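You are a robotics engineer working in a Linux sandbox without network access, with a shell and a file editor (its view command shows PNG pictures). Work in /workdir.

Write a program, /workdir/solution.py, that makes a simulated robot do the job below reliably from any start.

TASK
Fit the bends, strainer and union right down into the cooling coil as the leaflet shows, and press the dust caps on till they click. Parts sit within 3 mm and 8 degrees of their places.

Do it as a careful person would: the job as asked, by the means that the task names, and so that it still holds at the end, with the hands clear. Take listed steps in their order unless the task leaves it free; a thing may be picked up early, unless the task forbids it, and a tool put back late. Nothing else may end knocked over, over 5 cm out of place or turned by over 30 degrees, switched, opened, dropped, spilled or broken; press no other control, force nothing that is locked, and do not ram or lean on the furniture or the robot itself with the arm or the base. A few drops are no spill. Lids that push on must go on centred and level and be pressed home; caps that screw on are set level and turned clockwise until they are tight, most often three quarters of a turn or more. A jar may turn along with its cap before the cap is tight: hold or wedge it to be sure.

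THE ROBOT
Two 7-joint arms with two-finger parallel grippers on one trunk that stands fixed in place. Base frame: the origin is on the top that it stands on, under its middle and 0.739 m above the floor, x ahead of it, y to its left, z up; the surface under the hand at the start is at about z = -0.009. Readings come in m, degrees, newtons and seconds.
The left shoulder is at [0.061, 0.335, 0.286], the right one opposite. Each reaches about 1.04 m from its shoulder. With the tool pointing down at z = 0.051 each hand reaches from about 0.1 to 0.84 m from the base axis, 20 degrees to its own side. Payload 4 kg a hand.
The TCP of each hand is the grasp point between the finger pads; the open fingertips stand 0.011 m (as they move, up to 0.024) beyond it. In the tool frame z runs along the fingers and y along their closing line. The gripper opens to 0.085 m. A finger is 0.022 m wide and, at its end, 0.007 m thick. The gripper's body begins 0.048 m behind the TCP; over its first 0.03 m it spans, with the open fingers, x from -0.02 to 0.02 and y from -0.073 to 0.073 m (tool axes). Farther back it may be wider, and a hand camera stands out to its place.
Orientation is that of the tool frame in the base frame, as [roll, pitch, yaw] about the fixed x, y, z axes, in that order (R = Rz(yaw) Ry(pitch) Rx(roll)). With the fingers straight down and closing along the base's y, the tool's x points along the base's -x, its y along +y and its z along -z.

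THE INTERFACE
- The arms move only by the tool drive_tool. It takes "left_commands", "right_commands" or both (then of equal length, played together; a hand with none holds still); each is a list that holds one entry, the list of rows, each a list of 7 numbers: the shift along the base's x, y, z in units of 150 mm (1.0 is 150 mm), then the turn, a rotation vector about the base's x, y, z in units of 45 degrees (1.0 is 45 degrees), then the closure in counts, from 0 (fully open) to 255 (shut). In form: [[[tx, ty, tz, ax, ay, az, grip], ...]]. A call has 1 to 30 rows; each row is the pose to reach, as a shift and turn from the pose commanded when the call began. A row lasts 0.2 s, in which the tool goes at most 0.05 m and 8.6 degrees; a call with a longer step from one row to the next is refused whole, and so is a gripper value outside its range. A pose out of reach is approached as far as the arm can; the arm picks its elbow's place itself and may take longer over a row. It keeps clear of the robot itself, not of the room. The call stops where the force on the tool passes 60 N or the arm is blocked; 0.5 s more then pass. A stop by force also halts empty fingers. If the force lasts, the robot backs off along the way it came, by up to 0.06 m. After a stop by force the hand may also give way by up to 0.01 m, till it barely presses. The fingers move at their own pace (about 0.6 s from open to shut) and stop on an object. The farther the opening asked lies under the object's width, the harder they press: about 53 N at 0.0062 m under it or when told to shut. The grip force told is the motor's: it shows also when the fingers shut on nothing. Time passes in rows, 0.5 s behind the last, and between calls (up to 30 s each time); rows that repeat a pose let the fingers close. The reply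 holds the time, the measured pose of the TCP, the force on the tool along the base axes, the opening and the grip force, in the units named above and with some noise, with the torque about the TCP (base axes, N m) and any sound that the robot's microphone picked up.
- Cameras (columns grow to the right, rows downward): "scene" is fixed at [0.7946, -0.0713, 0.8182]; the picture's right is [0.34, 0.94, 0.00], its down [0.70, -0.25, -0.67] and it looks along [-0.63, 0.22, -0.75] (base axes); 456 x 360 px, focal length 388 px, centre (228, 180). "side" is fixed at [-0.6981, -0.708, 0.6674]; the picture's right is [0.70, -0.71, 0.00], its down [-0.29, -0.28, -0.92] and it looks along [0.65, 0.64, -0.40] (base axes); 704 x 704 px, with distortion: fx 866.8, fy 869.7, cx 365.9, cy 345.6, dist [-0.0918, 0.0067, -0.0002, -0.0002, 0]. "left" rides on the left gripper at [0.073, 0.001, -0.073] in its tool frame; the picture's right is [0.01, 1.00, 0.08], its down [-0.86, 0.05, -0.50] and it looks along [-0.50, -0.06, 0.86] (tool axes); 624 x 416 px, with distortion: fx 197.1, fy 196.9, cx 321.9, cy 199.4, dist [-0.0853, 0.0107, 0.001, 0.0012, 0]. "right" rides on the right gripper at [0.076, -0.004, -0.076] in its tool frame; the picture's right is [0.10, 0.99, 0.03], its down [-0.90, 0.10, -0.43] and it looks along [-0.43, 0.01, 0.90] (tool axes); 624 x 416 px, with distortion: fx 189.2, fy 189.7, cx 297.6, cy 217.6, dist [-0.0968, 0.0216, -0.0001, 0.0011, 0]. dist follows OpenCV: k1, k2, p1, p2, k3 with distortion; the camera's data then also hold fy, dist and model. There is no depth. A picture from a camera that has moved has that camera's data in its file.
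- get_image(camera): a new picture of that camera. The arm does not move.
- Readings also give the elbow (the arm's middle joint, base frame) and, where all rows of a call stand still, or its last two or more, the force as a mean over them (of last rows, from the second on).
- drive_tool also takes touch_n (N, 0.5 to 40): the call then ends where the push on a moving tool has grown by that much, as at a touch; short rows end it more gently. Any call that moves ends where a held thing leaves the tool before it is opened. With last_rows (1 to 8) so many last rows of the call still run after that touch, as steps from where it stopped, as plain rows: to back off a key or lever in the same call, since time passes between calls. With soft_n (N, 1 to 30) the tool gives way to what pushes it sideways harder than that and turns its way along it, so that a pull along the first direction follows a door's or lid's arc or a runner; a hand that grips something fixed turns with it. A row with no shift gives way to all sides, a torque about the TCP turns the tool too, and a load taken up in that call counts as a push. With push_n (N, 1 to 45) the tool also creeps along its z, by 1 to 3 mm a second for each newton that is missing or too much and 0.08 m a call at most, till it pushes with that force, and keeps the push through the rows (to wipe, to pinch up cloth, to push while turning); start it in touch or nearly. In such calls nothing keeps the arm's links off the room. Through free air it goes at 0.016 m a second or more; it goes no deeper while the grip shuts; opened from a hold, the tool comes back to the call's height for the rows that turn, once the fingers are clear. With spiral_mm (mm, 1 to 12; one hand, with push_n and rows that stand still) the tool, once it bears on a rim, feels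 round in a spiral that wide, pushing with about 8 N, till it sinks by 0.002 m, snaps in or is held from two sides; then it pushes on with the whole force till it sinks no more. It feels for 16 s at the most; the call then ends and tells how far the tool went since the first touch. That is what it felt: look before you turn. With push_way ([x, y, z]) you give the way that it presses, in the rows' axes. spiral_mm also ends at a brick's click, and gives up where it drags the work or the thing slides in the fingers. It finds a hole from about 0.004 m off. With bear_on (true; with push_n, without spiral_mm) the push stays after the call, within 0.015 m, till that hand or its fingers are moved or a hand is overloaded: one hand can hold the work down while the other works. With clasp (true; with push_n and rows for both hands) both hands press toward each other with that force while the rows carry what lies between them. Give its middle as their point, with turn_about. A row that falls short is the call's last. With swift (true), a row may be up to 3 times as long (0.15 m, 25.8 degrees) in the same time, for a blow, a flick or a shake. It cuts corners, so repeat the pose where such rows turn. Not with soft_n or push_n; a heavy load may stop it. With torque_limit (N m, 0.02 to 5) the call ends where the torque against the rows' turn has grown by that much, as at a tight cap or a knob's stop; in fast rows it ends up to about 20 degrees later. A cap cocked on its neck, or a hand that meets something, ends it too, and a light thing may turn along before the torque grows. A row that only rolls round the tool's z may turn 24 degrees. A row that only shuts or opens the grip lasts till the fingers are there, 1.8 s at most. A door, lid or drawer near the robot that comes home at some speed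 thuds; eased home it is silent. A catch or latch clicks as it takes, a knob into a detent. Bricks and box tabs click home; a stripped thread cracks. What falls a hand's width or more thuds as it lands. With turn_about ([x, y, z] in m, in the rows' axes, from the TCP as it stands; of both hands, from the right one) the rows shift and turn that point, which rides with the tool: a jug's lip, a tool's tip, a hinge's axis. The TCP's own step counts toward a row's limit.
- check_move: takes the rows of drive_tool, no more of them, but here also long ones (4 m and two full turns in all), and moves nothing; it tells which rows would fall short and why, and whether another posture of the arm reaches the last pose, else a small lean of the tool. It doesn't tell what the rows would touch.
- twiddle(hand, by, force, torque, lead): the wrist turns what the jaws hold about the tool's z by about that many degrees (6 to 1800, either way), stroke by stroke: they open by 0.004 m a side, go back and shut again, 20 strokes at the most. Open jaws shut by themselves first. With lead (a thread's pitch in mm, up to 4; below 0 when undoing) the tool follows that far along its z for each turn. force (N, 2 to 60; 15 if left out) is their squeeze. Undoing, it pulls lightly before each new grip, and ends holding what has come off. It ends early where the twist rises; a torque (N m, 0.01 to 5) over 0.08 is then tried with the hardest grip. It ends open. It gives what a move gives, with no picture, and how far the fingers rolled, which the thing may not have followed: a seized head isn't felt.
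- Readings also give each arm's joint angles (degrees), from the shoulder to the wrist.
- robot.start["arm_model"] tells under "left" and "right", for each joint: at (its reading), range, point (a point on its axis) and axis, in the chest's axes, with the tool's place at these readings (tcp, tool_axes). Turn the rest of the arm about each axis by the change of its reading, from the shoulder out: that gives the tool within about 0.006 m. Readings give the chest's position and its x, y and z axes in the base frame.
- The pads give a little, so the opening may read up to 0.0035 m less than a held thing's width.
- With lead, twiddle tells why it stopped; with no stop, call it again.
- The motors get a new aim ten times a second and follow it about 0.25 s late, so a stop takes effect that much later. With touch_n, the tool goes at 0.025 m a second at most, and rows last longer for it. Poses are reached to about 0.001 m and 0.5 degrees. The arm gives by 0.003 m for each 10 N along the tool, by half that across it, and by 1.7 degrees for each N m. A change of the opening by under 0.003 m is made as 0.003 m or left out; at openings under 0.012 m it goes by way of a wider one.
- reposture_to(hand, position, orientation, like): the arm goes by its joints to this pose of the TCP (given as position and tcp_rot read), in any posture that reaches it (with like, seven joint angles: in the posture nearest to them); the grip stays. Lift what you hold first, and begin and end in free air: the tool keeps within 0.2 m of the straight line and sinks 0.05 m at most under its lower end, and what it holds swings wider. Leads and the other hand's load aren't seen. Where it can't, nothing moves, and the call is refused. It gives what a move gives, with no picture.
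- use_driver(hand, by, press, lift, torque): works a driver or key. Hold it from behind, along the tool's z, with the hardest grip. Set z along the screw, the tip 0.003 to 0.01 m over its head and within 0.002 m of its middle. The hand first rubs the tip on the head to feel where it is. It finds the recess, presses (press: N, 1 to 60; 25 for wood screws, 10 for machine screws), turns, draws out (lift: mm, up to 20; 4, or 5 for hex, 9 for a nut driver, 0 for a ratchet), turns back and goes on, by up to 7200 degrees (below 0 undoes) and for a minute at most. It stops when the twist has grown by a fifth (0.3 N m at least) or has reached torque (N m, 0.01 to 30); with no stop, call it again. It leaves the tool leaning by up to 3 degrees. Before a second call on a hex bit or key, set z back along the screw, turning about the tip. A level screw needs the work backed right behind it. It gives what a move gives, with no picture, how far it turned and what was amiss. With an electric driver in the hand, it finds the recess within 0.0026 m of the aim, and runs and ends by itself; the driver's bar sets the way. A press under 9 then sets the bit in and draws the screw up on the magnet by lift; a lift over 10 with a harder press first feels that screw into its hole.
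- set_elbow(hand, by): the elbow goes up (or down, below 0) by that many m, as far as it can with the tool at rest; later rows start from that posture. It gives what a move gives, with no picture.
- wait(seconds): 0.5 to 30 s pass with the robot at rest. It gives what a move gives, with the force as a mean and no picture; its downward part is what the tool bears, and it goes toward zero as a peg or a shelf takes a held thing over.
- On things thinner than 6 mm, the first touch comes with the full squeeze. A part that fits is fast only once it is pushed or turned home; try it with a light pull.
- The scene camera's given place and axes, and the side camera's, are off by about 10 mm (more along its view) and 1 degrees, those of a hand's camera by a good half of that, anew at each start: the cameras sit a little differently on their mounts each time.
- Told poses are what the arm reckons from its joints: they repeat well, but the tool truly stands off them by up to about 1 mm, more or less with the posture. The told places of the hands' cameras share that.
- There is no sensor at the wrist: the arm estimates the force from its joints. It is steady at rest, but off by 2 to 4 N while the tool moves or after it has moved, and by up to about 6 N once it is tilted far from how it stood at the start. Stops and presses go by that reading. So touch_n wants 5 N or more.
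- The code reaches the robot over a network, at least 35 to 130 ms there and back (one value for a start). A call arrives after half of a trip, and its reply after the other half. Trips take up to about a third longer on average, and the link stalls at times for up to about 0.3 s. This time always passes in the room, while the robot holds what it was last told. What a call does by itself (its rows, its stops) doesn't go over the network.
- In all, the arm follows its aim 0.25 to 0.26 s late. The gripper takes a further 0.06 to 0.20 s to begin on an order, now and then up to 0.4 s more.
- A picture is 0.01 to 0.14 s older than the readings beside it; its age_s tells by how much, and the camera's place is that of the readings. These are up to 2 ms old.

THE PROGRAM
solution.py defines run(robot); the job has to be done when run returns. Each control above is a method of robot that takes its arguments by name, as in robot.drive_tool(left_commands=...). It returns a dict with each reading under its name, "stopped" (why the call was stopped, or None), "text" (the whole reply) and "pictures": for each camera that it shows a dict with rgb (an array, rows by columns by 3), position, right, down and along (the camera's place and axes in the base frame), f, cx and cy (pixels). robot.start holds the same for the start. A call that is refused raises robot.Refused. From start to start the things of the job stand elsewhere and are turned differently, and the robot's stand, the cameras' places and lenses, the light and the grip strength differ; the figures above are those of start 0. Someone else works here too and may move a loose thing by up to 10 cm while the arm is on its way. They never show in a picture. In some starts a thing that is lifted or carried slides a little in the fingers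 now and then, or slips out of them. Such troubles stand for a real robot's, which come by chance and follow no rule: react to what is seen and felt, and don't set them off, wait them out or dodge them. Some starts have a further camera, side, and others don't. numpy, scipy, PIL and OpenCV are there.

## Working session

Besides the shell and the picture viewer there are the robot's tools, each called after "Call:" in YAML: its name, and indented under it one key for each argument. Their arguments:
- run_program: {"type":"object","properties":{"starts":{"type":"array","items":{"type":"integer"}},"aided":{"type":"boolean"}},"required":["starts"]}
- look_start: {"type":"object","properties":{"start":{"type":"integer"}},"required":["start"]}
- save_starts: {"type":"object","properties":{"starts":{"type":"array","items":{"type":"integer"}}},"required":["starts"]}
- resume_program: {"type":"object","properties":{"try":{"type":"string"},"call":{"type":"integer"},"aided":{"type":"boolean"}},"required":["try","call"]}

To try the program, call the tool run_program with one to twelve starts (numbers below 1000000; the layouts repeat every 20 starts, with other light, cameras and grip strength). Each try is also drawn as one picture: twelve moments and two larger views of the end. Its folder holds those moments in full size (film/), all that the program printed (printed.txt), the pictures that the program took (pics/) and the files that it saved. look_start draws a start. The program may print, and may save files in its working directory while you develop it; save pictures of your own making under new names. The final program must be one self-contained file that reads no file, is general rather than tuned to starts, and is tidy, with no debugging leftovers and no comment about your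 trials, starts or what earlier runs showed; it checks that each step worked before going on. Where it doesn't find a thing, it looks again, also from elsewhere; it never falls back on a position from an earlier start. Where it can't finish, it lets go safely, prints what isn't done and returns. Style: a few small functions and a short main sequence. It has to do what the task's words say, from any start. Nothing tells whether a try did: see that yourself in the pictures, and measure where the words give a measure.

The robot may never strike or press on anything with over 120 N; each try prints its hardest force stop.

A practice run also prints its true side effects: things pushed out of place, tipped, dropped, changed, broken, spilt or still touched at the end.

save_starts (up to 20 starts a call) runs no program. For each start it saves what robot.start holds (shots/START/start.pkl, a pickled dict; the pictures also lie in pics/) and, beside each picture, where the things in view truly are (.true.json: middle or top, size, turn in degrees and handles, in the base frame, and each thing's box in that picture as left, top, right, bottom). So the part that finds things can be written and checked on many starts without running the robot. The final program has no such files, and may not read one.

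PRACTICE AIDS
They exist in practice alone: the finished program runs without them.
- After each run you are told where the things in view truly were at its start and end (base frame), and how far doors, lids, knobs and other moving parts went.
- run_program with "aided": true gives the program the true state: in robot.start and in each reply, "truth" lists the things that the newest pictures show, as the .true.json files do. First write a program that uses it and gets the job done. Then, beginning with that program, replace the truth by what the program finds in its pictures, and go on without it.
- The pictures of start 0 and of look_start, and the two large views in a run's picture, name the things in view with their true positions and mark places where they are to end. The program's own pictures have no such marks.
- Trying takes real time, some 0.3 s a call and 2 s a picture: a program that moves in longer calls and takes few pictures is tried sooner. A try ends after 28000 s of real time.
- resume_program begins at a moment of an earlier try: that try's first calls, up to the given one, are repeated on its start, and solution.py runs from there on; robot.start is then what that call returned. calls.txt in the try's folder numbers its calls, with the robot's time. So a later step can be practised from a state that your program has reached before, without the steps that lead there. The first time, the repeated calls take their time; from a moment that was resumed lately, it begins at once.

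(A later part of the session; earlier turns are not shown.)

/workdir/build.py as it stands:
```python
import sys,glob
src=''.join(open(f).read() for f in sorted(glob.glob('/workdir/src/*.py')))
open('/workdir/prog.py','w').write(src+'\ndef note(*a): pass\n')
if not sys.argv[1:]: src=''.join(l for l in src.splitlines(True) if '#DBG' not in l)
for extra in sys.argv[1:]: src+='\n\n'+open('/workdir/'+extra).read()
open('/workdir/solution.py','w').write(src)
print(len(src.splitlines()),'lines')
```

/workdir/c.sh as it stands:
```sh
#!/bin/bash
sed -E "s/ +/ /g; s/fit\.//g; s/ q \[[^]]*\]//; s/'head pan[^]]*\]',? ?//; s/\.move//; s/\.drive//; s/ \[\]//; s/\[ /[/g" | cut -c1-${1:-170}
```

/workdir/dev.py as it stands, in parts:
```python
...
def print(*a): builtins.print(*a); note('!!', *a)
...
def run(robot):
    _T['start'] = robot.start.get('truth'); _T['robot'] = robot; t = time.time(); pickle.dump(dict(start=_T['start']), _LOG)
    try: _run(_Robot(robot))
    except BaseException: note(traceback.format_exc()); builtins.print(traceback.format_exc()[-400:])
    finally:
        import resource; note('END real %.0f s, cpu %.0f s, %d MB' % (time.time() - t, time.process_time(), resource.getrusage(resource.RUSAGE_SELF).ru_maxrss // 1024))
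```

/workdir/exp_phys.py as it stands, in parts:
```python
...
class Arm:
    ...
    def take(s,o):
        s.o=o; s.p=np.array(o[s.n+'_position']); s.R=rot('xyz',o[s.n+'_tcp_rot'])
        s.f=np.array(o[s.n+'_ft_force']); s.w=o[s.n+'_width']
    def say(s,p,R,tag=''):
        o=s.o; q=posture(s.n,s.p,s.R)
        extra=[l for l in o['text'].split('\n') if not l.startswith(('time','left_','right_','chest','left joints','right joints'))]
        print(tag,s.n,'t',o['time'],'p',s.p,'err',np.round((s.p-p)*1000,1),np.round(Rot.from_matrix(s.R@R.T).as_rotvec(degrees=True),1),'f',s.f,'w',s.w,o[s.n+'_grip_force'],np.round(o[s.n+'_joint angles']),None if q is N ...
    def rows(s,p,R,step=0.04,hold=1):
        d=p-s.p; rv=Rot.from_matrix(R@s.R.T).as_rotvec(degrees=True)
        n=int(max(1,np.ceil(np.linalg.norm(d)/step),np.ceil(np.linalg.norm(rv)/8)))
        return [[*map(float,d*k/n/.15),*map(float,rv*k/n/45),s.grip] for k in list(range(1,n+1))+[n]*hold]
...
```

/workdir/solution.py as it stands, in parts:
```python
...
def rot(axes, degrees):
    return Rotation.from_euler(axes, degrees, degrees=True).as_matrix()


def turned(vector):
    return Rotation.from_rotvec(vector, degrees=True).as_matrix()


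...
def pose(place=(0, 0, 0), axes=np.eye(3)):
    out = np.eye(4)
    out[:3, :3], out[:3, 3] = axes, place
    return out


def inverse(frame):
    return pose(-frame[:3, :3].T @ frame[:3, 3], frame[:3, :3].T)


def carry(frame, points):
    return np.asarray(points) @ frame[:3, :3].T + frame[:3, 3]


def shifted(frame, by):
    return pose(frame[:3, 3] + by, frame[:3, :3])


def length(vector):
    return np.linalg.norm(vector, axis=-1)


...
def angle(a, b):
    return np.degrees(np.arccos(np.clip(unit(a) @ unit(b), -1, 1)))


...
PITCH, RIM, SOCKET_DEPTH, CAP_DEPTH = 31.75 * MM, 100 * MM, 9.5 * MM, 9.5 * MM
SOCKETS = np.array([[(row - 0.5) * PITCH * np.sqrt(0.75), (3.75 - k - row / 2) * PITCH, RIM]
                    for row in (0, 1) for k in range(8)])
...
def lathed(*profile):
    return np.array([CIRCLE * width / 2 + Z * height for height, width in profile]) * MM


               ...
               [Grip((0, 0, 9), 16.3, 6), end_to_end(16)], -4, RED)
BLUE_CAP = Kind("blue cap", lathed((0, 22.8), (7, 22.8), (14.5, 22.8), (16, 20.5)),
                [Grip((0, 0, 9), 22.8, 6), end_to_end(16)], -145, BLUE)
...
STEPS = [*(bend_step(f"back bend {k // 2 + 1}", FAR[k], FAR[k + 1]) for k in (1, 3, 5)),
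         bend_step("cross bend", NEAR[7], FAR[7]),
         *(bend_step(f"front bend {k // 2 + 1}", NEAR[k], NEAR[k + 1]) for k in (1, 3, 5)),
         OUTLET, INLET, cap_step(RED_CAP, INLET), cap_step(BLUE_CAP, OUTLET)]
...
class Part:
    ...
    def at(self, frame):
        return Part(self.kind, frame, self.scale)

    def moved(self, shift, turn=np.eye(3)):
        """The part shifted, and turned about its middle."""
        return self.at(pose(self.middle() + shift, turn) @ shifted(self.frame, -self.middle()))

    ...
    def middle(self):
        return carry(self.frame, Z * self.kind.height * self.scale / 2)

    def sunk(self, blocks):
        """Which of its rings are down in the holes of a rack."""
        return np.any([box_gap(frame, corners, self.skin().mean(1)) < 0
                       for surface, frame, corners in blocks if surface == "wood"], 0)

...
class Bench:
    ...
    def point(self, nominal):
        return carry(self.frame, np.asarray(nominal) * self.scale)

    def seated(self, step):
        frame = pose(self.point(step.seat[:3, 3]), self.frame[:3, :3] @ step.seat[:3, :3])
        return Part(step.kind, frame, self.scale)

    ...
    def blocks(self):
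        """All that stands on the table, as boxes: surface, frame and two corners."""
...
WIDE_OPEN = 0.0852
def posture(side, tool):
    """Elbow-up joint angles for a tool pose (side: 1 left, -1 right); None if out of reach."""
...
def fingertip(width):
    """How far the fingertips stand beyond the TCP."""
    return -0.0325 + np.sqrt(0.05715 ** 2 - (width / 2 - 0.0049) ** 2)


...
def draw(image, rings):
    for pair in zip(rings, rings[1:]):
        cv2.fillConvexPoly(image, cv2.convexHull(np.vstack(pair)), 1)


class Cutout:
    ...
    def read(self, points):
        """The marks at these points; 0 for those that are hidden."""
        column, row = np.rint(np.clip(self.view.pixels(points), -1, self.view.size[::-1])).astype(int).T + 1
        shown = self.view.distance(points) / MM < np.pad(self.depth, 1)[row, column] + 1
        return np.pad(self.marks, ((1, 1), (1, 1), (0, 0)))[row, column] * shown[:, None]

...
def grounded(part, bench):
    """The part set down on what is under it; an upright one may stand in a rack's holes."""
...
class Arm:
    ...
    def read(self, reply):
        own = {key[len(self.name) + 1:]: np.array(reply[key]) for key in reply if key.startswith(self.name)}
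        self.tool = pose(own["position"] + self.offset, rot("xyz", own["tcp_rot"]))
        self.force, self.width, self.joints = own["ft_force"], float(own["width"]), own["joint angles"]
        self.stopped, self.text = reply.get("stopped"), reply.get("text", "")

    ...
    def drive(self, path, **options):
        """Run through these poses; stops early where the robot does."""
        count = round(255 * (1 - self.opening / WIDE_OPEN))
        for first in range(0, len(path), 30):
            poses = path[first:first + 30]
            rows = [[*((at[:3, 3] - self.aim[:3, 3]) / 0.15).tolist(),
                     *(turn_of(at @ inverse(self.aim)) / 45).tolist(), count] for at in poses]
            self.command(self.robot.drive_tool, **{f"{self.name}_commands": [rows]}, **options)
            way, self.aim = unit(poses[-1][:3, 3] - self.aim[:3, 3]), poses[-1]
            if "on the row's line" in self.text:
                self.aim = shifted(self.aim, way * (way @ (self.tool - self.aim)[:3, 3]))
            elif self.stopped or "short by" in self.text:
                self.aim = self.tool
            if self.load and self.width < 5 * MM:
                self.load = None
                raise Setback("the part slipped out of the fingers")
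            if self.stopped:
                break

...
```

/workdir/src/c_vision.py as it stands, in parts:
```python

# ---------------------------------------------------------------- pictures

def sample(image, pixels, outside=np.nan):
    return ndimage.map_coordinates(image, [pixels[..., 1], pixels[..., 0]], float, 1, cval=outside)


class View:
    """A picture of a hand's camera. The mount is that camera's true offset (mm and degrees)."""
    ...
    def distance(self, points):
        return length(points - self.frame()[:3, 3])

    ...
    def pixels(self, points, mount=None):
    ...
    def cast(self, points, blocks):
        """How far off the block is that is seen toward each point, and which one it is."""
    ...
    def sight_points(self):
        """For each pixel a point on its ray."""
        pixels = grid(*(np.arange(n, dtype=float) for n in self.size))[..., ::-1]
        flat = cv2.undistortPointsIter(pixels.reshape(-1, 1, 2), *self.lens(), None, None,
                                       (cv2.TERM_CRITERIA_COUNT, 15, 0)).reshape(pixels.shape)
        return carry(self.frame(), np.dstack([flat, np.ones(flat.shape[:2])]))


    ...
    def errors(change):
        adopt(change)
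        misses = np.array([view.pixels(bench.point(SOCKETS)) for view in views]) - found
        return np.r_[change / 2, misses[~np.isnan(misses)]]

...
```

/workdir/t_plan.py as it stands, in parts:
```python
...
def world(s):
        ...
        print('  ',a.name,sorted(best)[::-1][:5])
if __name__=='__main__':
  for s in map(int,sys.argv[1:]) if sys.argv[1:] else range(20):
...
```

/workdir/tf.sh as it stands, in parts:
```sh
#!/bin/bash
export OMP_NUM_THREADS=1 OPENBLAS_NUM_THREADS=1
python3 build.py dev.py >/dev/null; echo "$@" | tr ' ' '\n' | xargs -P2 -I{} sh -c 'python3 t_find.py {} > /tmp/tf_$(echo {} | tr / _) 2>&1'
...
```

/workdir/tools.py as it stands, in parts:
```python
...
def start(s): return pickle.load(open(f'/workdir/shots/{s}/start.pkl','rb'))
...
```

Call:
run_program:
  starts: [0,1,5,11,14,16,17,19]
  aided: true

```text
start 0: the program ran to its end; ended at 6 s after 3 calls; force stops 0; side effects: none; picture: runs/015_start0/film.png
truly, at the start (base frame, m): copper return bend middle [0.137, 0.316, 0.021], turned 43.0 degrees; copper return bend middle [0.138, 0.161, 0.021], turned 139.0 degrees; copper return bend middle [0.222, 0.292, 0.021], turned 89.0 degrees; copper return bend middle [0.221, 0.221, 0.021], turned 89.0 degrees; copper return bend middle [0.27, 0.292, 0.021], turned 89.0 degrees; copper return bend middle [0.269, 0.22, 0.021], turned 89.0 degrees; copper return bend middle [0.365, 0.278, 0.021], turned -38.0 degrees; copper inlet strainer middle [0.193, -0.298, 0.031], turned -172.0 degrees; brass outlet union middle [0.244, -0.188, 0.026], turned 151.0 degrees; red dust cap middle [0.1, -0.148, -0.002], turned 62.0 degrees; blue dust cap middle [0.137, -0.208, 0.01], turned -105.0 degrees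; coil leaflet middle [0.531, 0.045, 0.123], turned -92.0 degrees; blue shirt middle [0.256, 0.498, 0.038], its own corners (two of the hem, then the upper outer ends) [[0.263, 0.404, -0.002], [0.237, 0.509, -0.004], [0.384, 0.416, 0.006], [0.195, 0.43, -0.004]], the middle of its top edge [0.29, 0.608, -0.001], 12% lying open; small cooling coil middle [0.228, 0.017, 0.05], turned -91.0 degrees; washing basket middle [0.279, 0.506, 0.033], turned -1.0 degrees; coil job board middle [0.256, 0.016, 0.003], turned -91.0 degrees
truly, at the end (base frame, m): copper return bend middle [0.137, 0.316, 0.021], turned 43.0 degrees; copper return bend middle [0.138, 0.161, 0.021], turned 139.0 degrees; copper return bend middle [0.222, 0.292, 0.021], turned 89.0 degrees; copper return bend middle [0.221, 0.221, 0.021], turned 89.0 degrees; copper return bend middle [0.27, 0.292, 0.021], turned 89.0 degrees; copper return bend middle [0.269, 0.22, 0.021], turned 89.0 degrees; copper return bend middle [0.365, 0.278, 0.021], turned -38.0 degrees; copper inlet strainer middle [0.193, -0.298, 0.031], turned -172.0 degrees; brass outlet union middle [0.244, -0.188, 0.026], turned 151.0 degrees; red dust cap middle [0.1, -0.148, -0.002], turned 62.0 degrees; blue dust cap middle [0.137, -0.208, 0.01], turned -105.0 degrees; small cooling coil middle [0.228, 0.017, 0.05], turned -91.0 degrees; coil leaflet middle [0.531, 0.045, 0.123], turned -92.0 degrees; coil job board middle [0.256, 0.016, 0.003], turned -91.0 degrees; blue shirt middle [0.256, 0.498, 0.038], its own corners (two of the hem, then the upper outer ends) [[0.263, 0.404, -0.002], [0.237, 0.509, -0.004], [0.384, 0.416, 0.006], [0.195, 0.43, -0.004]], the middle of its top edge [0.29, 0.608, -0.001], 12% lying open;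 washing basket middle [0.279, 0.506, 0.033], turned -1.0 degrees
_, (j, i) = cv2.minMaxLoc(cv2.matchTemplate(image, template, cv2.TM_CCOEFF_NORMED))
                                        ~~~~~~~~~~~~~~~~~^^^^^^^^^^^^^^^^^^^^^^^^^^^^^^^^^^^^^^^
cv2.error: OpenCV(4.12.0) /io/opencv/modules/imgproc/src/templmatch.cpp:1168: error: (-215:Assertion failed) (depth == CV_8U || depth == CV_32F) && type == _templ.type() && _img.dims() <= 2 in function 'matchTemplate'

start 1: the program ran to its end; ended at 15 s after 3 calls; force stops 0; side effects: none; picture: runs/015_start1/film.png
truly, at the start (base frame, m): copper return bend middle [0.16, 0.221, 0.002], turned 105.0 degrees; copper return bend middle [0.234, 0.191, 0.026], turned 89.0 degrees; copper return bend middle [0.282, 0.26, 0.026], turned 89.0 degrees; copper return bend middle [0.281, 0.19, 0.026], turned 89.0 degrees; copper return bend middle [0.329, 0.26, 0.026], turned 86.0 degrees; copper return bend middle [0.328, 0.19, 0.026], turned 89.0 degrees; copper return bend middle [0.368, 0.33, 0.002], turned -81.0 degrees; copper inlet strainer middle [0.303, -0.212, 0.036], turned -67.0 degrees; brass outlet union middle [0.315, -0.342, 0.02], turned 38.0 degrees; red dust cap middle [0.233, -0.213, 0.015], turned 132.0 degrees; blue dust cap middle [0.2, -0.245, 0.015], turned -96.0 degrees; small cooling coil middle [0.287, -0.011, 0.054], turned -91.0 degrees; blue shirt middle [0.315, 0.47, 0.044], its own corners (two of the hem, then the upper outer ends) [[0.322, 0.377, 0.004], [0.296, 0.482, 0.002], [0.443, 0.388, 0.012], [0.254, 0.402, 0.001]], the middle of its top edge [0.349, 0.581, 0.005], 12% lying open; coil leaflet middle [0.571, -0.047, 0.129], turned -90.0 degrees; washing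 basket middle [0.338, 0.478, 0.04], turned -1.0 degrees; coil job board middle [0.315, -0.011, 0.008], turned -91.0 degrees
truly, at the end (base frame, m): copper return bend middle [0.16, 0.221, 0.002], turned 105.0 degrees; copper return bend middle [0.234, 0.191, 0.026], turned 89.0 degrees; copper return bend middle [0.282, 0.26, 0.026], turned 89.0 degrees; copper return bend middle [0.281, 0.19, 0.026], turned 89.0 degrees; copper return bend middle [0.329, 0.26, 0.026], turned 86.0 degrees; copper return bend middle [0.328, 0.19, 0.026], turned 89.0 degrees; copper return bend middle [0.368, 0.33, 0.002], turned -81.0 degrees; copper inlet strainer middle [0.303, -0.212, 0.036], turned -67.0 degrees; brass outlet union middle [0.315, -0.342, 0.02], turned 38.0 degrees; red dust cap middle [0.233, -0.213, 0.015], turned 132.0 degrees; blue dust cap middle [0.2, -0.245, 0.015], turned -96.0 degrees; small cooling coil middle [0.287, -0.011, 0.054], turned -91.0 degrees; coil job board middle [0.315, -0.011, 0.008], turned -91.0 degrees; coil leaflet middle [0.571, -0.047, 0.129], turned -90.0 degrees; blue shirt middle [0.315, 0.47, 0.044], its own corners (two of the hem, then the upper outer ends) [[0.322, 0.377, 0.004], [0.296, 0.482, 0.002], [0.443, 0.388, 0.012], [0.254, 0.402, 0.001]], the middle of its top edge [0.349, 0.581, 0.005], 12% lying open; washing basket middle [0.338, 0.478, 0.04], turned -1.0 degrees
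_, (j, i) = cv2.minMaxLoc(cv2.matchTemplate(image, template, cv2.TM_CCOEFF_NORMED))
                                        ~~~~~~~~~~~~~~~~~^^^^^^^^^^^^^^^^^^^^^^^^^^^^^^^^^^^^^^^
cv2.error: OpenCV(4.12.0) /io/opencv/modules/imgproc/src/templmatch.cpp:1168: error: (-215:Assertion failed) (depth == CV_8U || depth == CV_32F) && type == _templ.type() && _img.dims() <= 2 in function 'matchTemplate'

start 5: the program ran to its end; ended at 13 s after 3 calls; force stops 0; side effects: none; picture: runs/015_start5/film.png
truly, at the start (base frame, m): copper return bend middle [0.218, 0.282, 0.024], turned 93.0 degrees; copper return bend middle [0.222, 0.211, 0.024], turned -85.0 degrees; copper return bend middle [0.265, 0.284, 0.024], turned 93.0 degrees; copper return bend middle [0.269, 0.213, 0.024], turned -85.0 degrees; copper return bend middle [0.312, 0.287, 0.024], turned 93.0 degrees; copper return bend middle [0.316, 0.216, 0.024], turned 93.0 degrees; copper return bend middle [0.408, 0.299, 0.024], turned 26.0 degrees; copper inlet strainer middle [0.369, -0.168, 0.033], turned -93.0 degrees; brass outlet union middle [0.376, -0.334, 0.018], turned -75.0 degrees; red dust cap middle [0.201, -0.21, 0.012], turned 45.0 degrees; blue dust cap middle [0.267, -0.299, 0.012], turned 160.0 degrees; small cooling coil middle [0.29, 0.011, 0.052], turned -87.0 degrees; coil job board middle [0.318, 0.012, 0.006], turned -87.0 degrees; coil leaflet middle [0.58, 0.099, 0.126], turned -87.0 degrees; blue shirt middle [0.283, 0.493, 0.041], its own corners (two of the hem, then the upper outer ends) [[0.297, 0.399, 0.001], [0.264, 0.502, -0.001], [0.417, 0.42, 0.009], [0.228, 0.42, -0.001]], the middle of its top edge [0.309, 0.605, 0.002], 12% lying open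; washing basket middle [0.306, 0.502, 0.038], turned 3.0 degrees
truly, at the end (base frame, m): copper return bend middle [0.218, 0.282, 0.024], turned 93.0 degrees; copper return bend middle [0.222, 0.211, 0.024], turned -85.0 degrees; copper return bend middle [0.265, 0.284, 0.024], turned 93.0 degrees; copper return bend middle [0.269, 0.213, 0.024], turned -85.0 degrees; copper return bend middle [0.312, 0.287, 0.024], turned 93.0 degrees; copper return bend middle [0.316, 0.216, 0.024], turned 93.0 degrees; copper return bend middle [0.408, 0.299, 0.024], turned 26.0 degrees; copper inlet strainer middle [0.369, -0.168, 0.033], turned -93.0 degrees; brass outlet union middle [0.376, -0.334, 0.018], turned -75.0 degrees; red dust cap middle [0.201, -0.21, 0.012], turned 45.0 degrees; blue dust cap middle [0.267, -0.299, 0.012], turned 160.0 degrees; small cooling coil middle [0.29, 0.011, 0.052], turned -87.0 degrees; coil job board middle [0.318, 0.012, 0.006], turned -87.0 degrees; coil leaflet middle [0.58, 0.099, 0.126], turned -87.0 degrees; blue shirt middle [0.283, 0.493, 0.041], its own corners (two of the hem, then the upper outer ends) [[0.297, 0.399, 0.001], [0.264, 0.502, -0.001], [0.417, 0.42, 0.009], [0.228, 0.42, -0.001]], the middle of its top edge [0.309, 0.605, 0.002], 12% lying open; washing basket middle [0.306, 0.502, 0.038], turned 3.0 degrees
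_, (j, i) = cv2.minMaxLoc(cv2.matchTemplate(image, template, cv2.TM_CCOEFF_NORMED))
                                        ~~~~~~~~~~~~~~~~~^^^^^^^^^^^^^^^^^^^^^^^^^^^^^^^^^^^^^^^
cv2.error: OpenCV(4.12.0) /io/opencv/modules/imgproc/src/templmatch.cpp:1168: error: (-215:Assertion failed) (depth == CV_8U || depth == CV_32F) && type == _templ.type() && _img.dims() <= 2 in function 'matchTemplate'

start 11: the program ran to its end; ended at 15 s after 3 calls; force stops 0; side effects: none; picture: runs/015_start11/film.png
truly, at the start (base frame, m): copper return bend middle [0.262, 0.227, 0.031], turned 85.0 degrees; copper return bend middle [0.255, 0.153, 0.031], turned 86.0 degrees; copper return bend middle [0.282, 0.273, 0.031], turned 177.0 degrees; copper return bend middle [0.304, 0.149, 0.031], turned 85.0 degrees; copper return bend middle [0.36, 0.218, 0.031], turned 85.0 degrees; copper return bend middle [0.353, 0.145, 0.031], turned 85.0 degrees; copper return bend middle [0.486, 0.242, 0.031], turned 71.0 degrees; copper inlet strainer middle [0.365, -0.233, 0.041], turned -138.0 degrees; brass outlet union middle [0.279, -0.381, 0.037], turned -96.0 degrees; red dust cap middle [0.191, -0.288, 0.02], turned 11.0 degrees; blue dust cap middle [0.223, -0.345, 0.02], turned -80.0 degrees; small cooling coil middle [0.295, -0.063, 0.061], turned -95.0 degrees; coil leaflet middle [0.598, -0.033, 0.133], turned -98.0 degrees; coil job board middle [0.325, -0.065, 0.013], turned -95.0 degrees; blue shirt middle [0.36, 0.415, 0.048], its own corners (two of the hem, then the upper outer ends) [[0.36, 0.321, 0.007], [0.342, 0.427, 0.006], [0.482, 0.323, 0.016], [0.295, 0.352, 0.005]], the middle of its top edge [0.402, 0.522, 0.009], 12% lying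 open; washing basket middle [0.383, 0.421, 0.045], turned -5.0 degrees
truly, at the end (base frame, m): copper return bend middle [0.262, 0.227, 0.031], turned 85.0 degrees; copper return bend middle [0.255, 0.153, 0.031], turned 86.0 degrees; copper return bend middle [0.282, 0.273, 0.031], turned 177.0 degrees; copper return bend middle [0.304, 0.149, 0.031], turned 85.0 degrees; copper return bend middle [0.36, 0.218, 0.031], turned 85.0 degrees; copper return bend middle [0.353, 0.145, 0.031], turned 85.0 degrees; copper return bend middle [0.486, 0.242, 0.031], turned 71.0 degrees; copper inlet strainer middle [0.365, -0.233, 0.041], turned -138.0 degrees; brass outlet union middle [0.279, -0.381, 0.037], turned -96.0 degrees; red dust cap middle [0.191, -0.288, 0.02], turned 11.0 degrees; blue dust cap middle [0.223, -0.345, 0.02], turned -80.0 degrees; small cooling coil middle [0.295, -0.063, 0.061], turned -95.0 degrees; coil job board middle [0.325, -0.065, 0.013], turned -95.0 degrees; coil leaflet middle [0.598, -0.033, 0.133], turned -98.0 degrees; blue shirt middle [0.36, 0.415, 0.048], its own corners (two of the hem, then the upper outer ends) [[0.36, 0.321, 0.007], [0.342, 0.427, 0.006], [0.482, 0.323, 0.016], [0.295, 0.352, 0.005]], the middle of its top edge [0.402, 0.522, 0.009], 12% lying open; washing basket middle [0.383, 0.421, 0.045], turned -5.0 degrees
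_, (j, i) = cv2.minMaxLoc(cv2.matchTemplate(image, template, cv2.TM_CCOEFF_NORMED))
                                        ~~~~~~~~~~~~~~~~~^^^^^^^^^^^^^^^^^^^^^^^^^^^^^^^^^^^^^^^
cv2.error: OpenCV(4.12.0) /io/opencv/modules/imgproc/src/templmatch.cpp:1168: error: (-215:Assertion failed) (depth == CV_8U || depth == CV_32F) && type == _templ.type() && _img.dims() <= 2 in function 'matchTemplate'

start 14: the program ran to its end; ended at 5 s after 3 calls; force stops 0; side effects: none; picture: runs/015_start14/film.png
truly, at the start (base frame, m): copper return bend middle [0.172, 0.344, 0.03], turned 91.0 degrees; copper return bend middle [0.156, 0.203, 0.03], turned -130.0 degrees; copper return bend middle [0.219, 0.345, 0.03], turned 91.0 degrees; copper return bend middle [0.221, 0.274, 0.03], turned 93.0 degrees; copper return bend middle [0.267, 0.346, 0.03], turned 91.0 degrees; copper return bend middle [0.268, 0.275, 0.03], turned 91.0 degrees; copper return bend middle [0.345, 0.307, 0.03], turned -98.0 degrees; copper inlet strainer middle [0.259, -0.131, 0.039], turned -48.0 degrees; brass outlet union middle [0.297, -0.255, 0.024], turned 39.0 degrees; red dust cap middle [0.193, -0.145, 0.018], turned 59.0 degrees; blue dust cap middle [0.185, -0.21, 0.018], turned 37.0 degrees; small cooling coil middle [0.236, 0.071, 0.058], turned -89.0 degrees; coil leaflet middle [0.526, 0.136, 0.132], turned -91.0 degrees; coil job board middle [0.264, 0.072, 0.012], turned -89.0 degrees; blue shirt middle [0.245, 0.553, 0.047], its own corners (two of the hem, then the upper outer ends) [[0.255, 0.46, 0.007], [0.225, 0.564, 0.005], [0.376, 0.476, 0.015], [0.187, 0.483, 0.005]], the middle of its top edge [0.274, 0.665, 0.008], 12% lying open; washing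 basket middle [0.267, 0.562, 0.041], turned 1.0 degrees
truly, at the end (base frame, m): copper return bend middle [0.172, 0.344, 0.03], turned 91.0 degrees; copper return bend middle [0.156, 0.203, 0.03], turned -130.0 degrees; copper return bend middle [0.219, 0.345, 0.03], turned 91.0 degrees; copper return bend middle [0.221, 0.274, 0.03], turned 93.0 degrees; copper return bend middle [0.267, 0.346, 0.03], turned 91.0 degrees; copper return bend middle [0.268, 0.275, 0.03], turned 91.0 degrees; copper return bend middle [0.345, 0.307, 0.03], turned -98.0 degrees; copper inlet strainer middle [0.259, -0.131, 0.039], turned -48.0 degrees; brass outlet union middle [0.297, -0.255, 0.024], turned 39.0 degrees; red dust cap middle [0.193, -0.145, 0.018], turned 59.0 degrees; blue dust cap middle [0.185, -0.21, 0.018], turned 37.0 degrees; small cooling coil middle [0.236, 0.071, 0.058], turned -89.0 degrees; coil job board middle [0.264, 0.072, 0.012], turned -89.0 degrees; coil leaflet middle [0.526, 0.136, 0.132], turned -91.0 degrees; blue shirt middle [0.245, 0.553, 0.047], its own corners (two of the hem, then the upper outer ends) [[0.255, 0.46, 0.007], [0.225, 0.564, 0.005], [0.376, 0.476, 0.015], [0.187, 0.483, 0.005]], the middle of its top edge [0.274, 0.665, 0.008], 12% lying open; washing basket middle [0.267, 0.562, 0.041], turned 1.0 degrees
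_, (j, i) = cv2.minMaxLoc(cv2.matchTemplate(image, template, cv2.TM_CCOEFF_NORMED))
                                        ~~~~~~~~~~~~~~~~~^^^^^^^^^^^^^^^^^^^^^^^^^^^^^^^^^^^^^^^
cv2.error: OpenCV(4.12.0) /io/opencv/modules/imgproc/src/templmatch.cpp:1168: error: (-215:Assertion failed) (depth == CV_8U || depth == CV_32F) && type == _templ.type() && _img.dims() <= 2 in function 'matchTemplate'

start 16: the program ran to its end; ended at 14 s after 3 calls; force stops 0; side effects: none; picture: runs/015_start16/film.png
truly, at the start (base frame, m): copper return bend middle [0.278, 0.318, 0.03], turned 85.0 degrees; copper return bend middle [0.205, 0.205, 0.011], turned -31.0 degrees; copper return bend middle [0.327, 0.314, 0.03], turned 85.0 degrees; copper return bend middle [0.321, 0.239, 0.03], turned 85.0 degrees; copper return bend middle [0.377, 0.31, 0.03], turned -94.0 degrees; copper return bend middle [0.371, 0.235, 0.03], turned 84.0 degrees; copper return bend middle [0.492, 0.263, 0.03], turned 167.0 degrees; copper inlet strainer middle [0.316, -0.19, 0.04], turned 61.0 degrees; brass outlet union middle [0.335, -0.3, 0.035], turned -152.0 degrees; red dust cap middle [0.208, -0.15, 0.018], turned -71.0 degrees; blue dust cap middle [0.253, -0.241, 0.018], turned 170.0 degrees; small cooling coil middle [0.314, 0.025, 0.06], turned -95.0 degrees; blue shirt middle [0.375, 0.503, 0.045], its own corners (two of the hem, then the upper outer ends) [[0.376, 0.409, 0.005], [0.357, 0.516, 0.003], [0.497, 0.413, 0.014], [0.31, 0.44, 0.003]], the middle of its top edge [0.416, 0.611, 0.006], 12% lying open; washing basket middle [0.398, 0.51, 0.04], turned -5.0 degrees; coil job board middle [0.343, 0.023, 0.011], turned -95.0 degrees; coil leaflet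 middle [0.617, -0.002, 0.13], turned -93.0 degrees
truly, at the end (base frame, m): copper return bend middle [0.278, 0.318, 0.03], turned 85.0 degrees; copper return bend middle [0.205, 0.205, 0.011], turned -31.0 degrees; copper return bend middle [0.327, 0.314, 0.03], turned 85.0 degrees; copper return bend middle [0.321, 0.239, 0.03], turned 85.0 degrees; copper return bend middle [0.377, 0.31, 0.03], turned -94.0 degrees; copper return bend middle [0.371, 0.235, 0.03], turned 84.0 degrees; copper return bend middle [0.492, 0.263, 0.03], turned 167.0 degrees; copper inlet strainer middle [0.316, -0.19, 0.04], turned 61.0 degrees; brass outlet union middle [0.335, -0.3, 0.035], turned -152.0 degrees; red dust cap middle [0.208, -0.15, 0.018], turned -71.0 degrees; blue dust cap middle [0.253, -0.241, 0.018], turned 170.0 degrees; small cooling coil middle [0.314, 0.025, 0.06], turned -95.0 degrees; coil job board middle [0.343, 0.023, 0.011], turned -95.0 degrees; coil leaflet middle [0.617, -0.002, 0.13], turned -93.0 degrees; blue shirt middle [0.375, 0.503, 0.045], its own corners (two of the hem, then the upper outer ends) [[0.376, 0.409, 0.005], [0.357, 0.516, 0.003], [0.497, 0.413, 0.014], [0.31, 0.44, 0.003]], the middle of its top edge [0.416, 0.611, 0.006], 12% lying open; washing basket middle [0.398, 0.51, 0.04], turned -5.0 degrees
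_, (j, i) = cv2.minMaxLoc(cv2.matchTemplate(image, template, cv2.TM_CCOEFF_NORMED))
                                        ~~~~~~~~~~~~~~~~~^^^^^^^^^^^^^^^^^^^^^^^^^^^^^^^^^^^^^^^
cv2.error: OpenCV(4.12.0) /io/opencv/modules/imgproc/src/templmatch.cpp:1168: error: (-215:Assertion failed) (depth == CV_8U || depth == CV_32F) && type == _templ.type() && _img.dims() <= 2 in function 'matchTemplate'

start 17: the program ran to its end; ended at 5 s after 3 calls; force stops 0; side effects: none; picture: runs/015_start17/film.png
truly, at the start (base frame, m): copper return bend middle [0.141, 0.37, 0.003], turned -98.0 degrees; copper return bend middle [0.159, 0.202, 0.026], turned -91.0 degrees; copper return bend middle [0.265, 0.353, 0.026], turned -95.0 degrees; copper return bend middle [0.256, 0.284, 0.026], turned 83.0 degrees; copper return bend middle [0.311, 0.347, 0.026], turned 83.0 degrees; copper return bend middle [0.302, 0.278, 0.026], turned 83.0 degrees; copper return bend middle [0.357, 0.342, 0.026], turned 83.0 degrees; copper inlet strainer middle [0.237, -0.114, 0.036], turned 44.0 degrees; brass outlet union middle [0.264, -0.14, 0.031], turned 146.0 degrees; red dust cap middle [0.107, -0.037, 0.004], turned 33.0 degrees; blue dust cap middle [0.176, -0.154, 0.015], turned -98.0 degrees; coil leaflet middle [0.538, 0.026, 0.129], turned -95.0 degrees; small cooling coil middle [0.242, 0.086, 0.054], turned -97.0 degrees; coil job board middle [0.269, 0.082, 0.009], turned -97.0 degrees; blue shirt middle [0.319, 0.561, 0.044], its own corners (two of the hem, then the upper outer ends) [[0.316, 0.467, 0.004], [0.302, 0.574, 0.002], [0.438, 0.466, 0.013], [0.252, 0.5, 0.002]], the middle of its top edge [0.365, 0.667, 0.006], 12% lying open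; washing basket middle [0.343, 0.567, 0.04], turned -7.0 degrees
truly, at the end (base frame, m): copper return bend middle [0.141, 0.37, 0.003], turned -98.0 degrees; copper return bend middle [0.159, 0.202, 0.026], turned -91.0 degrees; copper return bend middle [0.265, 0.353, 0.026], turned -95.0 degrees; copper return bend middle [0.256, 0.284, 0.026], turned 83.0 degrees; copper return bend middle [0.311, 0.347, 0.026], turned 83.0 degrees; copper return bend middle [0.302, 0.278, 0.026], turned 83.0 degrees; copper return bend middle [0.357, 0.342, 0.026], turned 83.0 degrees; copper inlet strainer middle [0.237, -0.114, 0.036], turned 44.0 degrees; brass outlet union middle [0.264, -0.14, 0.031], turned 146.0 degrees; red dust cap middle [0.107, -0.037, 0.004], turned 33.0 degrees; blue dust cap middle [0.176, -0.154, 0.015], turned -98.0 degrees; small cooling coil middle [0.242, 0.086, 0.054], turned -97.0 degrees; coil leaflet middle [0.538, 0.026, 0.129], turned -95.0 degrees; coil job board middle [0.269, 0.082, 0.009], turned -97.0 degrees; blue shirt middle [0.319, 0.561, 0.044], its own corners (two of the hem, then the upper outer ends) [[0.316, 0.467, 0.004], [0.302, 0.574, 0.002], [0.438, 0.466, 0.013], [0.252, 0.5, 0.002]], the middle of its top edge [0.365, 0.667, 0.006], 12% lying open; washing basket middle [0.343, 0.567, 0.04], turned -7.0 degrees
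_, (j, i) = cv2.minMaxLoc(cv2.matchTemplate(image, template, cv2.TM_CCOEFF_NORMED))
                                        ~~~~~~~~~~~~~~~~~^^^^^^^^^^^^^^^^^^^^^^^^^^^^^^^^^^^^^^^
cv2.error: OpenCV(4.12.0) /io/opencv/modules/imgproc/src/templmatch.cpp:1168: error: (-215:Assertion failed) (depth == CV_8U || depth == CV_32F) && type == _templ.type() && _img.dims() <= 2 in function 'matchTemplate'

start 19: the program ran to its end; ended at 5 s after 3 calls; force stops 0; side effects: none; picture: runs/015_start19/film.png
truly, at the start (base frame, m): copper return bend middle [0.147, 0.353, 0.022], turned 15.0 degrees; copper return bend middle [0.182, 0.299, 0.027], turned -37.0 degrees; copper return bend middle [0.261, 0.412, 0.027], turned 92.0 degrees; copper return bend middle [0.263, 0.34, 0.027], turned 92.0 degrees; copper return bend middle [0.308, 0.413, 0.027], turned 92.0 degrees; copper return bend middle [0.311, 0.342, 0.027], turned 92.0 degrees; copper return bend middle [0.362, 0.444, 0.027], turned -116.0 degrees; copper inlet strainer middle [0.305, -0.069, 0.037], turned -88.0 degrees; brass outlet union middle [0.307, -0.136, 0.033], turned -147.0 degrees; red dust cap middle [0.197, -0.014, 0.016], turned 171.0 degrees; blue dust cap middle [0.27, -0.182, 0.016], turned -58.0 degrees; blue shirt middle [0.285, 0.598, 0.045], its own corners (two of the hem, then the upper outer ends) [[0.296, 0.504, 0.004], [0.266, 0.608, 0.002], [0.417, 0.521, 0.013], [0.228, 0.527, 0.002]], the middle of its top edge [0.314, 0.709, 0.006], 12% lying open; washing basket middle [0.307, 0.607, 0.04], turned 2.0 degrees; small cooling coil middle [0.279, 0.135, 0.056], turned -88.0 degrees; coil leaflet middle [0.572, 0.154, 0.129], turned -86.0 degrees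; coil job board middle [0.308, 0.136, 0.009], turned -88.0 degrees
truly, at the end (base frame, m): copper return bend middle [0.147, 0.353, 0.022], turned 15.0 degrees; copper return bend middle [0.182, 0.299, 0.027], turned -37.0 degrees; copper return bend middle [0.261, 0.412, 0.027], turned 92.0 degrees; copper return bend middle [0.263, 0.34, 0.027], turned 92.0 degrees; copper return bend middle [0.308, 0.413, 0.027], turned 92.0 degrees; copper return bend middle [0.311, 0.342, 0.027], turned 92.0 degrees; copper return bend middle [0.362, 0.444, 0.027], turned -116.0 degrees; copper inlet strainer middle [0.305, -0.069, 0.037], turned -88.0 degrees; brass outlet union middle [0.307, -0.136, 0.033], turned -147.0 degrees; red dust cap middle [0.197, -0.014, 0.016], turned 171.0 degrees; blue dust cap middle [0.27, -0.182, 0.016], turned -58.0 degrees; small cooling coil middle [0.279, 0.135, 0.056], turned -88.0 degrees; coil job board middle [0.308, 0.136, 0.009], turned -88.0 degrees; coil leaflet middle [0.572, 0.154, 0.129], turned -86.0 degrees; blue shirt middle [0.285, 0.598, 0.045], its own corners (two of the hem, then the upper outer ends) [[0.296, 0.504, 0.004], [0.266, 0.608, 0.002], [0.417, 0.521, 0.013], [0.228, 0.527, 0.002]], the middle of its top edge [0.314, 0.709, 0.006], 12% lying open; washing basket middle [0.307, 0.607, 0.04], turned 2.0 degrees
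_, (j, i) = cv2.minMaxLoc(cv2.matchTemplate(image, template, cv2.TM_CCOEFF_NORMED))
                                        ~~~~~~~~~~~~~~~~~^^^^^^^^^^^^^^^^^^^^^^^^^^^^^^^^^^^^^^^
cv2.error: OpenCV(4.12.0) /io/opencv/modules/imgproc/src/templmatch.cpp:1168: error: (-215:Assertion failed) (depth == CV_8U || depth == CV_32F) && type == _templ.type() && _img.dims() <= 2 in function 'matchTemplate'
```

```bash
cd /workdir && sed -i 's/pixels\[..., 0\]\], float, 1, cval/pixels[..., 0]], np.float32, 1, cval/' src/c_vision.py
cat > mock.py <<'E'
"""Crude offline stand-in for the robot: only to catch coding errors."""
import os; os.environ['OMP_NUM_THREADS']='1'
from t_plan import *
class Mock:
    class Refused(Exception): pass
    def __init__(m,s,slips):
        _,m.b=world(s); m.start=start(s); m.t=0; m.slips=slips; m.n=0; m.S={}; m.snapped=[]
        for h in ('left','right'):
            T=pose(m.start[h+'_position'],rot('xyz',m.start[h+'_tcp_rot'])); p=m.start['pictures'][h]; v=View(p,0,np.zeros(6),None)
            m.S[h]=dict(aim=T,tool=T,w=WIDE_OPEN,held=None,f=0,cam=inverse(T)@v.told,rays=carry(inverse(v.told),v.sight_points()))
    def reply(m,stopped=None,text=''):
        m.t+=1; o=dict(time=m.t,stopped=stopped,text=text,pictures={})
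        for h,S in m.S.items():
            q=posture(1 if h=='left' else -1,S['tool'])
            o.update({h+'_position':S['tool'][:3,3].tolist(),h+'_tcp_rot':Rotation.from_matrix(S['tool'][:3,:3]).as_euler('xyz',degrees=True).tolist(),h+'_ft_force':[0,0,S['f']],h+'_width':S['w'],h+'_joint angles':[0]*7 if q is None else q.tolist()})
        return o
    def reposture_to(m,hand,position,orientation,like=None):
        S=m.S[hand]; S['aim']=S['tool']=pose(position,rot('xyz',orientation)); return m.reply()
    def depth(m,S,T):
        b=m.b
        if S['held']:
            p,rel=S['held']; q=p.at(T@rel); seats=[b.seated(s) for s in STEPS if s.kind is p.kind and length((b.seated(s).middle()-q.middle())[:2])<.004]
            return ((seats[0] if seats else grounded(q.moved(Z*.1),b) if not q.sunk(b.blocks()).any() else q).middle()-q.middle())[2],None
        tip=carry(T,Z*fingertip(0))
        if S['w']<.003:
            for p in sorted(b.loose,key=lambda p:-p.middle()[2]):
                if length((p.middle()-tip)[:2])<.008: return p.skin()[...,2].max()-tip[2],p
            if length((b.point(SOCKETS)-tip)[:,:2]).min()<.008: return b.point(Z*RIM)[2]-tip[2],None
        return -1,None
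    def drive_tool(m,left_commands=None,right_commands=None,touch_n=None):
        S=m.S['left' if left_commands else 'right']; rows=np.array((left_commands or right_commands)[0],float); A=S['aim']; text=''
        d=np.diff(np.vstack([np.zeros(7),rows]),axis=0); assert 0<len(rows)<=30 and length(d[:,:3]).max()<=1/3 and length(d[:,3:6]).max()*45<=(8.6 if length(rows[:,3:6]).max()<1 else 999) and 0<=rows[:,6].min()<=rows[:,6].max()<=255
        for r in rows:
            S['aim']=T=pose(A[:3,3]+r[:3]*.15,turned(r[3:6]*45)@A[:3,:3]); d,on=m.depth(S,T); d=max(d,0); S['tool']=shifted(T,Z*d); S['f']=d*2000; w=WIDE_OPEN*(1-r[6]/255)
            if S['held']: S['held'][0].frame=S['tool']@S['held'][1]
            if on and S['f']>25 and on not in m.snapped: m.snapped.append(on); text='heard: snap'
            if touch_n and S['f']>touch_n: S['aim']=S['tool']; S['f']=0; return m.reply('touch',"on the row's line")
            if w>S['w']: S['held']=None; S['w']=w
            elif not S['held']:
                for p in m.b.loose:
                    L=carry(inverse(T),p.skin()).reshape(-1,3); L=L[(abs(L[:,0])<.013)&(abs(L[:,1])<S['w']/2)&(L[:,2]<fingertip(S['w'])+.002)&(L[:,2]>-.02)]
                    if len(L)>3 and w<.002: S['held']=p,inverse(T)@p.frame; w=np.ptp(L[:,1]); m.n+=1
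                S['w']=w
            if S['held'] and m.n in m.slips and T[2,3]>.12:
                p=S['held'][0]; p.frame=grounded(p.at(pose(m.b.point((.11,.05,.1)),rot('yz',(90,40*m.n)))),m.b).frame; S['held']=None; S['w']=0
        return m.reply(None,text)
    def get_image(m,camera):
        S=m.S[camera]; C=S['tool']@S['cam']; p=dict(m.start['pictures'][camera],position=C[:3,3],right=C[:3,0],down=C[:3,1],along=C[:3,2]); v=View(p,0,np.zeros(6),None); B=m.b.blocks()
        depth,hit=v.cast(carry(C,S['rays']),B); col=dict(table=(120,115,110),board=(70,100,85),wood=(180,155,125),steel=(150,152,160),other=(170,170,170)); im=np.uint8([col[x[0]] for x in B])[hit]
        things=[(m.b.point(s+lathed((0,16),(-11,13))),(120,55,25)) for s in SOCKETS]+[(q.skin(),{'union':(170,130,40),'red cap':(200,50,45),'blue cap':(40,90,210)}.get(q.kind.name,(170,90,45))) for q in m.b.loose]
        for skin,c in sorted(things,key=lambda t:-v.distance(t[0].mean((0,1)))):
            if angle(carry(inverse(C),skin.mean((0,1))),Z)<62:
                k=np.zeros(v.size,np.uint8); draw(k,np.rint(v.pixels(skin)).astype(np.int32)); im[(k>0)&(depth>v.distance(skin.mean((0,1)))-.004)]=c
        p['rgb']=im; return dict(pictures={camera:p})
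if __name__=='__main__':
    s=int(sys.argv[1]); m=Mock(s,[int(a) for a in sys.argv[2:]]); src=open('/workdir/solution.py').read(); os.makedirs(f'/tmp/mock{s}',exist_ok=True); os.chdir(f'/tmp/mock{s}')
    import types; M=sys.modules['solution']=types.ModuleType('solution'); exec(compile(src,'/workdir/solution.py','exec'),M.__dict__); M.run(m)
    print(s,'calls',m.t,'misses',[round(min(length(p.middle()-m.b.seated(x).middle()) for p in m.b.loose if p.kind is x.kind)*1e3) for x in STEPS])
E
python3 build.py dev.py; timeout 560 python3 mock.py 2 > /tmp/m1 2>&1 & timeout 560 python3 mock.py 7 2 8 > /tmp/m2 2>&1; wait; tail -n 12 /tmp/m1 /tmp/m2 | cut -c1-200
```

```text
1526 lines
==> /tmp/m1 <==
All parts are fitted.
2 calls 315 misses [0, 0, 0, 0, 0, 0, 0, 0, 0, 0, 0]

==> /tmp/m2 <==
front bend 2: the fingers missed the bend; looking again
front bend 2: the fingers missed the bend; looking again
front bend 2: the fingers missed the bend; looking again
front bend 3: the fingers missed the bend; looking again
front bend 3: the fingers missed the bend; looking again
front bend 3: the fingers missed the bend; looking again
front bend 3: the fingers missed the bend; looking again
front bend 3: the fingers missed the bend; looking again
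front bend 3: the fingers missed the bend; looking again
front bend 3: the fingers missed the bend; looking again
Not done: front bend 3, union, strainer, red cap, blue cap
7 calls 792 misses [0, 0, 0, 0, 0, 0, 31, 424, 268, 329, 416]
```

```bash
cd /workdir && grep -B1 'SETBACK the fingers missed' /tmp/mock7/out.txt | head -5 | ./c.sh 130; grep -E 'PLAN front' /tmp/mock7/out.txt | head -6 | ./c.sh 130; sed -i 's/(abs(L\[:,0\])<.013)/(abs(L[:,0])<.016)/; s/fingertip(S\[.w.\])+.002/fingertip(S["w"])+.005/' mock.py
```

```text
 #295 212.0 r pipe_up.bring.pick.set_fingers.command [431.6 261.5 52.8] f [0. 0. 0.] w 0.02479979781886052 ['']
SETBACK the fingers missed the bend pipe_up.bring.pick
--
 #387 273.0 l pipe_up.bring.pick.set_fingers.command [431.6 261.4 52.8] f [0. 0. 0.] w 0.024824007520576258 ['']
SETBACK the fingers missed the bend pipe_up.bring.pick
PLAN front bend 1 right final cost 1.6 lean 0 0 [0.3581 0.1636 0.0251] tilt 0 w 0.0122 c 0 0 1.5s
PLAN front bend 2 right final cost 22.0 lean 30 30 [0.441 0.2758 0.0251] tilt 0 w 0.0122 c 13 35 1.4s
PLAN front bend 2 left final cost 22.5 lean 30 30 [0.441 0.2758 0.0251] tilt 0 w 0.0122 c 13 35 1.2s
PLAN front bend 2 left final cost 22.4 lean 30 30 [0.441 0.2759 0.0251] tilt 0 w 0.0122 c 13 35 1.5s
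PLAN front bend 2 left final cost 23.9 lean 45 45 [0.4385 0.029 0.0121] tilt 90 w 0.0427 c 9 0 1.4s
PLAN front bend 2 left final cost 23.2 lean 45 45 [0.4384 0.029 0.0121] tilt 90 w 0.0427 c 9 0 1.3s
```

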